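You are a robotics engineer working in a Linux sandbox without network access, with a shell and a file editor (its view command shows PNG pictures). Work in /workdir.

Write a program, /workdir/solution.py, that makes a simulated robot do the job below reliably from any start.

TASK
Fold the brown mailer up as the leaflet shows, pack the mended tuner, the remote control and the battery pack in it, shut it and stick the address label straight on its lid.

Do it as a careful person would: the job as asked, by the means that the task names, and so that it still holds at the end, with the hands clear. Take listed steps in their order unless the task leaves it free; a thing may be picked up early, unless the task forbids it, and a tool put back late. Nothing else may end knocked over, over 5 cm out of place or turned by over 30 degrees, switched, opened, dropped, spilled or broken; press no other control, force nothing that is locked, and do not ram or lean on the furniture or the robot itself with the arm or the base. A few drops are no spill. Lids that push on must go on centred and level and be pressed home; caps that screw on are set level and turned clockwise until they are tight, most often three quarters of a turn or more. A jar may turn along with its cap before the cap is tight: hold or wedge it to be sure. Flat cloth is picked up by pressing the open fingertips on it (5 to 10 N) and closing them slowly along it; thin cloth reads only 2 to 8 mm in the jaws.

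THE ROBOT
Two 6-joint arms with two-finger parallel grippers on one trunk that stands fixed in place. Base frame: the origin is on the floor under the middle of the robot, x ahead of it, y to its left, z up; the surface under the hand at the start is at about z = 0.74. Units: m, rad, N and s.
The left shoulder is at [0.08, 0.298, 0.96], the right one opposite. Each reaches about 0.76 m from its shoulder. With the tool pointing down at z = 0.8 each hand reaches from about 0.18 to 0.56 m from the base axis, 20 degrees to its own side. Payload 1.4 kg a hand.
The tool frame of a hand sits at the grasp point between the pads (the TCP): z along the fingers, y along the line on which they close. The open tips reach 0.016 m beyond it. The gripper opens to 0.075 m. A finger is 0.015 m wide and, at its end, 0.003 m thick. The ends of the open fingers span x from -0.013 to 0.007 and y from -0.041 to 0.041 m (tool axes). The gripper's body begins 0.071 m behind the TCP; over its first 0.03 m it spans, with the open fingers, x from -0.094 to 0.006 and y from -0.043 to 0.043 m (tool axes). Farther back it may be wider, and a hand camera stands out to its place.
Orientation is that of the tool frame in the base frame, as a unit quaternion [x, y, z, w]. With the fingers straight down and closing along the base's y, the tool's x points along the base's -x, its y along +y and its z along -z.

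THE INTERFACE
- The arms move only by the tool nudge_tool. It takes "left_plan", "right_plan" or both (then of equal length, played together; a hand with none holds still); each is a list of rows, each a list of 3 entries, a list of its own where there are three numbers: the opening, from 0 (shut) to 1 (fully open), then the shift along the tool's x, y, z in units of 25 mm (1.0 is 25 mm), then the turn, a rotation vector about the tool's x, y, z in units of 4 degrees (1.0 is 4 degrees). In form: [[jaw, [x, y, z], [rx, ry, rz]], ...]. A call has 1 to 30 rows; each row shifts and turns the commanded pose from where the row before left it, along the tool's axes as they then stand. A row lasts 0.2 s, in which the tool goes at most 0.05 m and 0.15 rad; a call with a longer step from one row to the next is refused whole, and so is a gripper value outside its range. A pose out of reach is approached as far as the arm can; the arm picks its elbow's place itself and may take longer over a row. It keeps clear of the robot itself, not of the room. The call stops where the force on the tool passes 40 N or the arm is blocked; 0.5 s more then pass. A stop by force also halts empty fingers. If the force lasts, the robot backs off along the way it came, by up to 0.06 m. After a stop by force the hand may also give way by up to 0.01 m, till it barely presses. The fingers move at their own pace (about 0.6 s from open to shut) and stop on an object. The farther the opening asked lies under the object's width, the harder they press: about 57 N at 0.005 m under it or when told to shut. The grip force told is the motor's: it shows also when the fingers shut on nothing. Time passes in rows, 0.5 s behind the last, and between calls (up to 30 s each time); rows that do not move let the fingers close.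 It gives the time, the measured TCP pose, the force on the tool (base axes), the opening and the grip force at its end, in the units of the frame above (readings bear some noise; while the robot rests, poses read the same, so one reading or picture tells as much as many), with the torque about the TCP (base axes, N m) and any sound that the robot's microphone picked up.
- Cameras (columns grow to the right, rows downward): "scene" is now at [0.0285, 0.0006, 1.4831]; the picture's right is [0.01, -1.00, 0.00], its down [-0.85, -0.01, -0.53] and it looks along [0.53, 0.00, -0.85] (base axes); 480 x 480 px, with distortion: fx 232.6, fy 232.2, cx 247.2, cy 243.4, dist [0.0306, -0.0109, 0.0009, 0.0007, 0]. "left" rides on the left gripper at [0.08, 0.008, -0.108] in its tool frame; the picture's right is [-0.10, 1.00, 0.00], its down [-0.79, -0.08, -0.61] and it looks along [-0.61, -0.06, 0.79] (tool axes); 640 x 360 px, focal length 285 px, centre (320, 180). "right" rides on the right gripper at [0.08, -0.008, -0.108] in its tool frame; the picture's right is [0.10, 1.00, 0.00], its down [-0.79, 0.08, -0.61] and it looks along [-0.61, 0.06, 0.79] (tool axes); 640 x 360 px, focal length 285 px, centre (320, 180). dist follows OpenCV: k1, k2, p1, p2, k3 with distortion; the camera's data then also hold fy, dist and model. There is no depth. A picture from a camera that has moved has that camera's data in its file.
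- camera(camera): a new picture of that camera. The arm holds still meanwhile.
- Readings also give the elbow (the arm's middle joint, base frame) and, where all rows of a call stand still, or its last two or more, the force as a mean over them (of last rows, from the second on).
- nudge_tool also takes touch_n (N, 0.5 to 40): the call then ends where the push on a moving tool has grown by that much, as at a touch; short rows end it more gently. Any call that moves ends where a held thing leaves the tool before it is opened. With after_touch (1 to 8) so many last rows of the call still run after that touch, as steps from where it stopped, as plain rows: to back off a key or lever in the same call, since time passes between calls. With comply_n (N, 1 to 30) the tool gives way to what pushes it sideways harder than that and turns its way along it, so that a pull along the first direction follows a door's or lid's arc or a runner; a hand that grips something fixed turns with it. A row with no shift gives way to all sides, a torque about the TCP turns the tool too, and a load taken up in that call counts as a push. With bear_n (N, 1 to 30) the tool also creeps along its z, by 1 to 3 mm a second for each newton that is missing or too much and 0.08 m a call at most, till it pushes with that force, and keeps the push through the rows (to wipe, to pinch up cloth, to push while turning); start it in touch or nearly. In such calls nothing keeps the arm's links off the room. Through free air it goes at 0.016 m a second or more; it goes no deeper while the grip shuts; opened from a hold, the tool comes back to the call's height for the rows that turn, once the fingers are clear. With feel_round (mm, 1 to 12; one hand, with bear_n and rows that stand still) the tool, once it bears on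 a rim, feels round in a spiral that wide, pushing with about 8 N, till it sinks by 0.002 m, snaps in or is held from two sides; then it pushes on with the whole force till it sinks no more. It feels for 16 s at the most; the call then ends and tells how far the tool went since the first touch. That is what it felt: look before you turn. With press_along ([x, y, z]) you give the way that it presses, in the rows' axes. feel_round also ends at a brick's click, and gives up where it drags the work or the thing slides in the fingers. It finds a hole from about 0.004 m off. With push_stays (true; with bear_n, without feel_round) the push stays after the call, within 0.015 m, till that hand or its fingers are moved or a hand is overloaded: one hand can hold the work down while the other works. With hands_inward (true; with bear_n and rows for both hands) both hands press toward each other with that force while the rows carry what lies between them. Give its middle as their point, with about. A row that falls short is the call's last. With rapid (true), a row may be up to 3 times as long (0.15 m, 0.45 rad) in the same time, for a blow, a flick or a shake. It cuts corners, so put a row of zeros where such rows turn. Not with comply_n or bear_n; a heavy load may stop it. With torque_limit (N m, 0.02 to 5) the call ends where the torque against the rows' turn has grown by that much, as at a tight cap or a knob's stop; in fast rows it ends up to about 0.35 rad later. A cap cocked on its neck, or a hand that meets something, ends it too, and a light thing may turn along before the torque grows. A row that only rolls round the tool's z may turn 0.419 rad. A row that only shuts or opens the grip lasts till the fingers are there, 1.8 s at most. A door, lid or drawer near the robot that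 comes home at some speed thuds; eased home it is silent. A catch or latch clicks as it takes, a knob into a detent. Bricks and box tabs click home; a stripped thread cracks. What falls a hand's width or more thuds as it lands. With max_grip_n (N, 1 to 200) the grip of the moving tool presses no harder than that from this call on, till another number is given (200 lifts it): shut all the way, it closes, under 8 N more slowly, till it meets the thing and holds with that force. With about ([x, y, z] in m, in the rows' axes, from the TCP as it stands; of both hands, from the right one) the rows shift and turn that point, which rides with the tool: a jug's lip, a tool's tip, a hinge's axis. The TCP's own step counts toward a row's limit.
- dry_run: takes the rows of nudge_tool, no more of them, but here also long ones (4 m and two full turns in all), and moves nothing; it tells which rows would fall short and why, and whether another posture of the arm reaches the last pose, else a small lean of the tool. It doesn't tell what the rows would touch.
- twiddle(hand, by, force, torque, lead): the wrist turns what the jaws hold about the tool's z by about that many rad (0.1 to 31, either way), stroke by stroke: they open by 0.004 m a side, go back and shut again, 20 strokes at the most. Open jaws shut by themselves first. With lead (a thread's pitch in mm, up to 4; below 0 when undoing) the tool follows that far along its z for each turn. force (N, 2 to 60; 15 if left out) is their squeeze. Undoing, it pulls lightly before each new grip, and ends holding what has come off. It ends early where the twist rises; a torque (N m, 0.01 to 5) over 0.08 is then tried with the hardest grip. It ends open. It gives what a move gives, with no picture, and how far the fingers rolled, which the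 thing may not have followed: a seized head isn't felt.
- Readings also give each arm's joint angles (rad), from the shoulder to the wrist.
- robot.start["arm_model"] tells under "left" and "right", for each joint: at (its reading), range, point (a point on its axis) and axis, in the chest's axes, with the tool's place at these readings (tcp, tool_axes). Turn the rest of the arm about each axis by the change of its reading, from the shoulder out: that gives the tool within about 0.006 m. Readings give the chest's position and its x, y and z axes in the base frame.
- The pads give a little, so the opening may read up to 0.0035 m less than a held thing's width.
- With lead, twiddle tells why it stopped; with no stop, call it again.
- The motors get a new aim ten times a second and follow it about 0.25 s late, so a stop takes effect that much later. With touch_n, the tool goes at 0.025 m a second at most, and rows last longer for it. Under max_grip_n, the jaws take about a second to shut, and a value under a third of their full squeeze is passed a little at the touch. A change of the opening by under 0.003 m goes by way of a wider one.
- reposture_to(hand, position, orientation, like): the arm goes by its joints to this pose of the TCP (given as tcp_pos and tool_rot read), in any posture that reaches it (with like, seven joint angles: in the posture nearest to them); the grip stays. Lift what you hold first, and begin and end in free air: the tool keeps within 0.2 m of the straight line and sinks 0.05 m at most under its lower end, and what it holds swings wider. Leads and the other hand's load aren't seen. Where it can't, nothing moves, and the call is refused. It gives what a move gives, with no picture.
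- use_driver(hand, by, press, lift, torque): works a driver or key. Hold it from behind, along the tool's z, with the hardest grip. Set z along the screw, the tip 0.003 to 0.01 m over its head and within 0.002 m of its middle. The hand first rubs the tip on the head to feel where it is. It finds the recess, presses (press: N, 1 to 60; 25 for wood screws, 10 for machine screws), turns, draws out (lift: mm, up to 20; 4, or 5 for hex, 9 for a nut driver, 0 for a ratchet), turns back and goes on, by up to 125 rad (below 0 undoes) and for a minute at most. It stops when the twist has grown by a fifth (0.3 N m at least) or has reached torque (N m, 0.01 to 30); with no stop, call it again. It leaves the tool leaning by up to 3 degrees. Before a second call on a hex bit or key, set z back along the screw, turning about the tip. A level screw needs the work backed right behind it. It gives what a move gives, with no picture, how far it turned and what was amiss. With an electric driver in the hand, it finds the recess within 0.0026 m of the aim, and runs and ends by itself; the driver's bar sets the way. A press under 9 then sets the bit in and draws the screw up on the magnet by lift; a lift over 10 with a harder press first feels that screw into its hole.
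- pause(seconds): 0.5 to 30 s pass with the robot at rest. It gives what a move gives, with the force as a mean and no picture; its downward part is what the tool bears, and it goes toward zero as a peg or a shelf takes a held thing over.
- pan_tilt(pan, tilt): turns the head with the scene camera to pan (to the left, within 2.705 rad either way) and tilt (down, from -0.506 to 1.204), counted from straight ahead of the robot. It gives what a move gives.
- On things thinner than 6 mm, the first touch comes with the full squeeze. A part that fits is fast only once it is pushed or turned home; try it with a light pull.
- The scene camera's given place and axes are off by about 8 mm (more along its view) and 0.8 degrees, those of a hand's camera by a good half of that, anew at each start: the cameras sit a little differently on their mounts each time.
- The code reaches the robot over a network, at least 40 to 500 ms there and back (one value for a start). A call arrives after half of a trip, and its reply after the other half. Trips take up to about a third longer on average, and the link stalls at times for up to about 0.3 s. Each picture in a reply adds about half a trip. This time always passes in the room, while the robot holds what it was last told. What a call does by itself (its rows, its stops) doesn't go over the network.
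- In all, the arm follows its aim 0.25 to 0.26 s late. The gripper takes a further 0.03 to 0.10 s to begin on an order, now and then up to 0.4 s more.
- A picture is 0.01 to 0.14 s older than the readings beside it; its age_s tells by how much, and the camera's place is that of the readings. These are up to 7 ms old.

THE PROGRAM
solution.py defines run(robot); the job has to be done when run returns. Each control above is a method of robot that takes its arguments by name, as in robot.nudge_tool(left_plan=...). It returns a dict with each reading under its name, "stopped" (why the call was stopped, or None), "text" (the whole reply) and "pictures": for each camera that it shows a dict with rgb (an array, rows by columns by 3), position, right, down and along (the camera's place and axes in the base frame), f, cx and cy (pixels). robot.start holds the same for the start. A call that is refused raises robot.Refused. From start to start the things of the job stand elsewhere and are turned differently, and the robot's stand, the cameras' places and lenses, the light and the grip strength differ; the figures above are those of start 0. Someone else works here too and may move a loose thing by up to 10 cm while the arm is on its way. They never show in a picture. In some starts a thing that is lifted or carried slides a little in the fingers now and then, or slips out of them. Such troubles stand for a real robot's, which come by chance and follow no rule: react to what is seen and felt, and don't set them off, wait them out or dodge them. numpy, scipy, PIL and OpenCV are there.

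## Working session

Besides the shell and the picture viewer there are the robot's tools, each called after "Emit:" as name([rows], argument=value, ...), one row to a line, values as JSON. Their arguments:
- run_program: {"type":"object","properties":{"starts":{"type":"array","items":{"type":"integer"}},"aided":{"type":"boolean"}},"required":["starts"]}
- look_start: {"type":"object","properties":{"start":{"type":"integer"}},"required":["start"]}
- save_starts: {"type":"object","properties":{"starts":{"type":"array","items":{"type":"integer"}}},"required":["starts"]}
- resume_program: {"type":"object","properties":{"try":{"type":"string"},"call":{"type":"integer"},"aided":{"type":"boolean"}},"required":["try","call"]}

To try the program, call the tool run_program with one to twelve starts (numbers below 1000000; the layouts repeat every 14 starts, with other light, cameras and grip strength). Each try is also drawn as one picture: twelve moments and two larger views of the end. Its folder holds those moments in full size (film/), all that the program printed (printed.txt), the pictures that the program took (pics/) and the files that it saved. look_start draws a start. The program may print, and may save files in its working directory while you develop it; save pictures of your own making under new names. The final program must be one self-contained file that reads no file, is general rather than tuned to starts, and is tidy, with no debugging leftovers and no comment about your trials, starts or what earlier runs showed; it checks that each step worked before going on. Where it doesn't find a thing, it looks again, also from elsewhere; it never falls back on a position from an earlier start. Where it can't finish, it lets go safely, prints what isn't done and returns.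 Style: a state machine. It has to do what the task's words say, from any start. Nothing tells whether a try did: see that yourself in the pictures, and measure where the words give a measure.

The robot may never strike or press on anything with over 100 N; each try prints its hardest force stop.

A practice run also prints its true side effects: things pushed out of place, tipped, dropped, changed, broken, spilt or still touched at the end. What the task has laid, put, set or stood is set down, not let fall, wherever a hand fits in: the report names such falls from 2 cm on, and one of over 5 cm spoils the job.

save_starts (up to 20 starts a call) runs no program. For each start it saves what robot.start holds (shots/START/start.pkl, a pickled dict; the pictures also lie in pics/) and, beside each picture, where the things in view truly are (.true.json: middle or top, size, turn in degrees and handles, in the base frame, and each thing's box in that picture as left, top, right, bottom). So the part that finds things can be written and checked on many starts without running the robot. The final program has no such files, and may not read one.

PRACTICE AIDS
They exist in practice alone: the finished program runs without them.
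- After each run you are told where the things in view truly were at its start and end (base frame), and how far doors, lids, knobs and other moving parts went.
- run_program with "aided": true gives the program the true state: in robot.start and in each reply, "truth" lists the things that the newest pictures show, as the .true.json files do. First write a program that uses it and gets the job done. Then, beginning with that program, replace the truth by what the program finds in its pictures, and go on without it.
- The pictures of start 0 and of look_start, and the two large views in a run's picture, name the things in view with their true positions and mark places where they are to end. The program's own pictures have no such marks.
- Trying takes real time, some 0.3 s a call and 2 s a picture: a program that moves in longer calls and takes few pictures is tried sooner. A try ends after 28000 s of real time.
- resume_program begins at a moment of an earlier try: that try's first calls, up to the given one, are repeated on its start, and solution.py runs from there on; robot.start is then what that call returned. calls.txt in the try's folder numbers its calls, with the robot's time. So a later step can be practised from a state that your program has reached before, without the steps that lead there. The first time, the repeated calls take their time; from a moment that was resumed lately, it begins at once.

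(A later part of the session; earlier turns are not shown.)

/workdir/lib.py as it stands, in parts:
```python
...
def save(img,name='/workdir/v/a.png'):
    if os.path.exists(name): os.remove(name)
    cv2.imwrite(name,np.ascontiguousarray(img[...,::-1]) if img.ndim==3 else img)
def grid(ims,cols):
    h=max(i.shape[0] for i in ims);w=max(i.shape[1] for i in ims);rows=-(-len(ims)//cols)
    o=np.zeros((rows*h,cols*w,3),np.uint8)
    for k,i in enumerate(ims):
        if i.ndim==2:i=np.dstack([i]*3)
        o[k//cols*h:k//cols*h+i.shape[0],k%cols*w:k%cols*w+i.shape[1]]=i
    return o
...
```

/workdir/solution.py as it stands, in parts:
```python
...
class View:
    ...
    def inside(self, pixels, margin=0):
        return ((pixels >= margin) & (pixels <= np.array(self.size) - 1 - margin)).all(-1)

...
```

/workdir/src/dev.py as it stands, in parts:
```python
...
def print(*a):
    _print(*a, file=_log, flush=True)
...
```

```bash
cd /workdir && cp solution.py old/solution_131_tidy.py && cp -r src old/src_131 && cat > fin.py <<'E'
import glob,os,cv2,numpy as np,json
from lib import save,grid
A,B=[],[]
for d in sorted(glob.glob('runs/131_start*')):
    P=sorted([f for f in glob.glob(d+'/pics/*.png')],key=lambda f:int(os.path.basename(f).split('_')[0]))
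    # last scene picture with the lid upright: right camera rolled upright beside the lid
    S=[i for i,p in enumerate(P) if 'scene' in p and 'right' in P[i-1]]
    def green(p):
        im=cv2.imread(p)[200:262,205:290].astype(int); return ((im[...,1]>1.15*im[...,2]+4)&(im[...,1]>1.15*im[...,0]+4))[12:,:68].sum()
    k=[i for i in S if green(P[i])>25][-1]
    im=cv2.resize(cv2.imread(P[k])[175:275,180:300,::-1],None,fx=3,fy=3,interpolation=cv2.INTER_CUBIC); im=(255*(im/255.)**0.7).astype(np.uint8); cv2.putText(im,d[-3:]+' '+os.path.basename(P[k])[:3],(5,20),0,0.7,(255,0,0),2); A.append(im)
    im=cv2.imread([p for p in P if 'left' in p][-1])[::-1,::-1,::-1][30:,130:510].copy(); cv2.putText(im,d[-3:],(5,20),0,0.7,(255,0,0),2); B.append(im)
save(grid(A,4),'/workdir/v/inside.png'); save(grid(B,4),'/workdir/v/labels.png')
# true label turn against the mailer's turn, from the true middles of two walls
T={164:(-73,(.383,-.079),(.478,-.158)),166:(-75,(.385,-.075),(.478,-.157)),167:(-71,(.398,-.079),(.498,-.152)),168:(-72,(.386,-.080),(.483,-.158)),169:(-76,(.381,-.079),(.478,-.157)),170:(-73,(.388,-.074),(.483,-.154)),171:(-75,(.386,-.076),(.479,-.158)),172:(-69,(.394,-.085),(.495,-.157)),175:(-74,(.383,-.078),(.479,-.157)),176:(-72,(.392,-.077),(.488,-.155))}
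for n,(y,f,o) in T.items():
    m=np.degrees(np.arctan2(o[1]-f[1],o[0]-f[0])-np.arctan2(-0.1035,0.0685)); print(n,'label-mailer %.1f'%(y+90-m))
for n,(y,l,r) in {177:(-65,(.408,.087),(.492,-.095)),188:(-69,(.421,.085),(.497,-.1))}.items():
    print(n,'label-mailer %.1f'%(y-np.degrees(np.arctan2(r[1]-l[1],r[0]-l[0]))))
E
python3 fin.py; cmp solution.py runs/131_start164/solution.py && echo same; grep -n "open(\|pickle\|truth\|imwrite\|print(" solution.py; wc -l solution.py
```

```text
164 label-mailer 0.2
166 label-mailer -0.1
167 label-mailer -1.4
168 label-mailer 0.3
169 label-mailer -3.7
170 label-mailer 0.6
171 label-mailer -0.1
172 label-mailer -0.0
175 label-mailer -1.1
176 label-mailer 0.6
177 label-mailer 0.2
188 label-mailer -1.3
same
1690:def footprint(thing, frame, ends=0.0, sides=0.0):
1778:        room = KDTree(np.vstack([self.taken] + [footprint(other, frame) for other, frame in self.goods.items() if other is not thing]))
1785:                gap = room.query(footprint(thing, frame, 0.0, 0.01))[0].min()
1786:                if gap > 0.01 and not any(in_zone(*zone, footprint(thing, frame, 0.002, 0.002)).any() for zone in zones):
1872:        end = max(footprint(thing, frame, -0.015, -thing.width / 2), key=by.dot) + thing.height * Z
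1894:            in_the_way = any(in_zone(*zone, footprint(thing, self.goods[thing])).any() for zone in zones)
1957:        shown = view.warp(footprint(thing, frame, -0.005, -0.005)[None] + thing.height * Z, colour_layers(view)[thing.colour]).mean()
1972:            if not frame or in_zone(self.box, PACKING_SPACE, footprint(thing, frame)).all():
1974:            outline, top = [self.box.into(footprint(thing, frame, inset, inset))[:, :2] for inset in (0, -0.013)]
2288:            print(f"{state}: {trouble}")
2369:    print("Not done: " + "; ".join(undone) if undone else "The mailer is folded, packed, shut and labelled.")
2369 solution.py
```

View /workdir/v/inside.png

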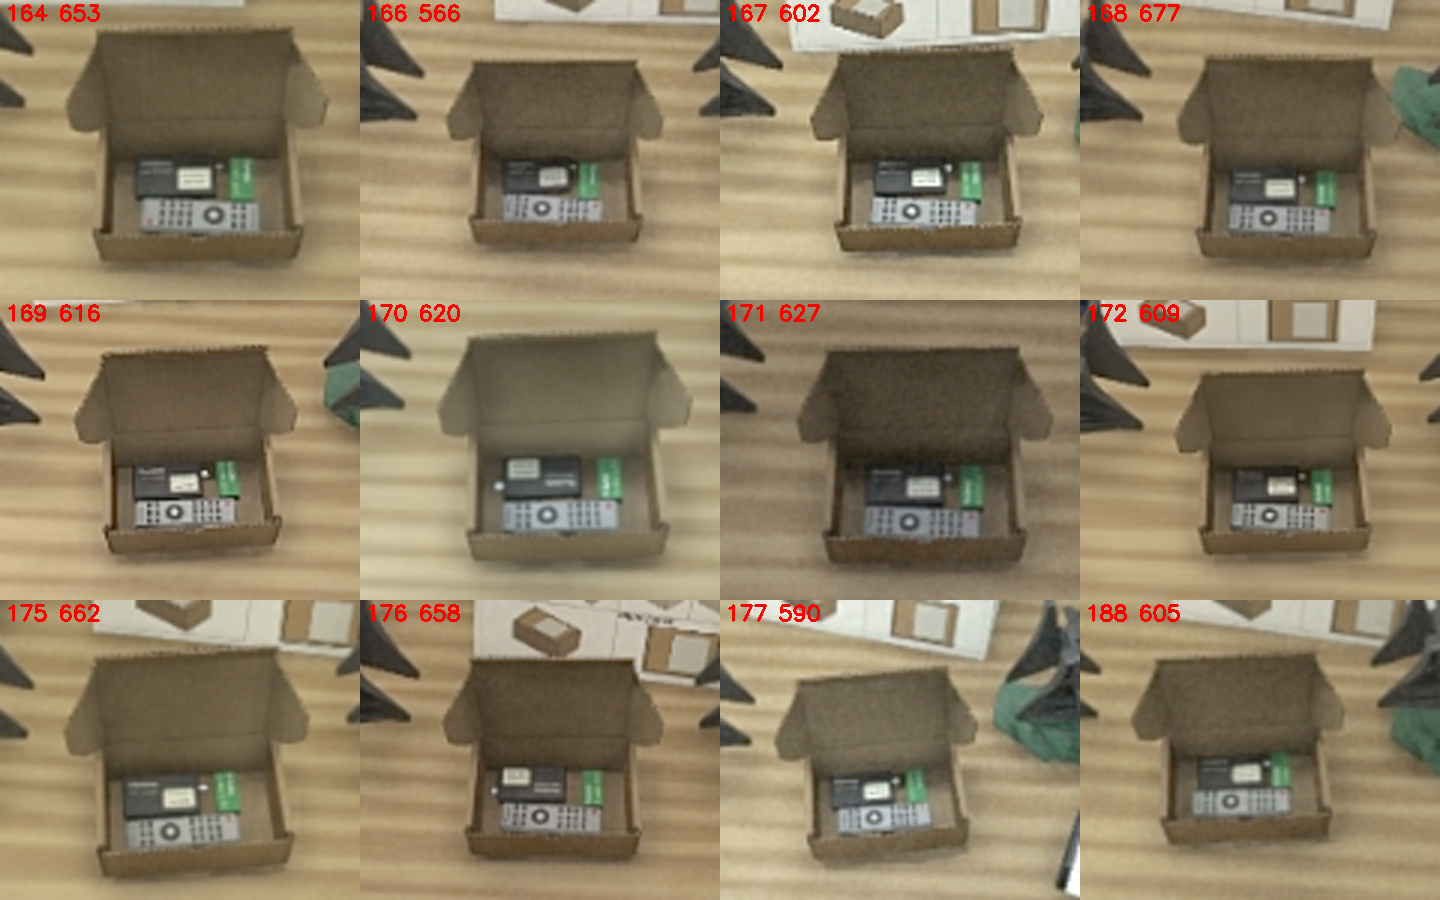

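View /workdir/v/labels.png

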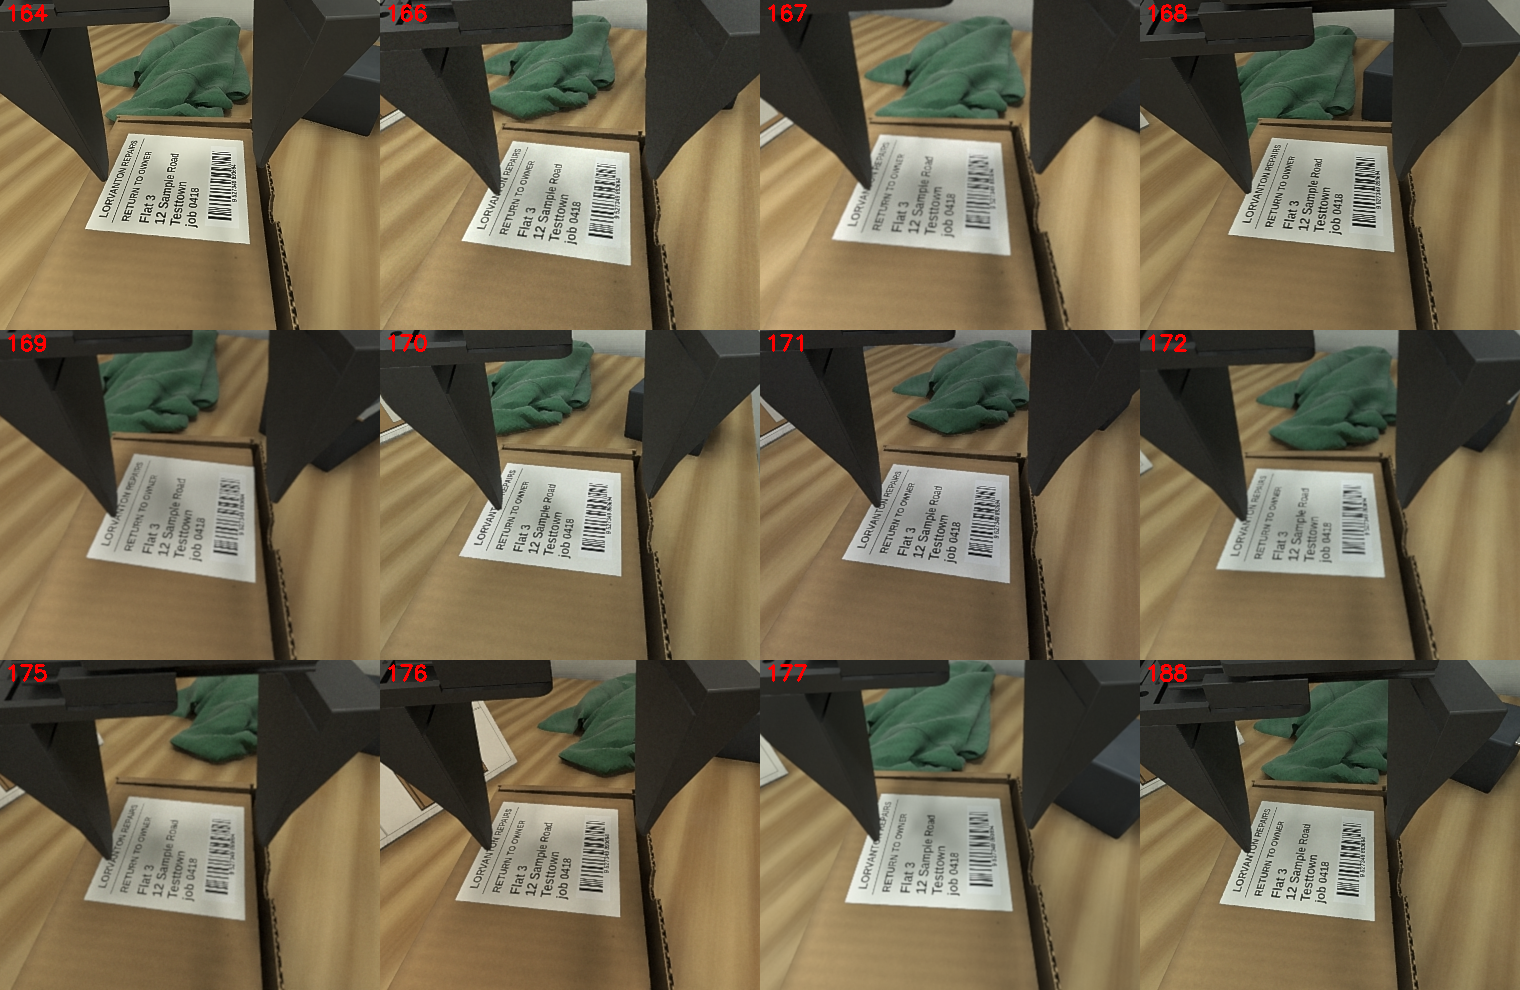

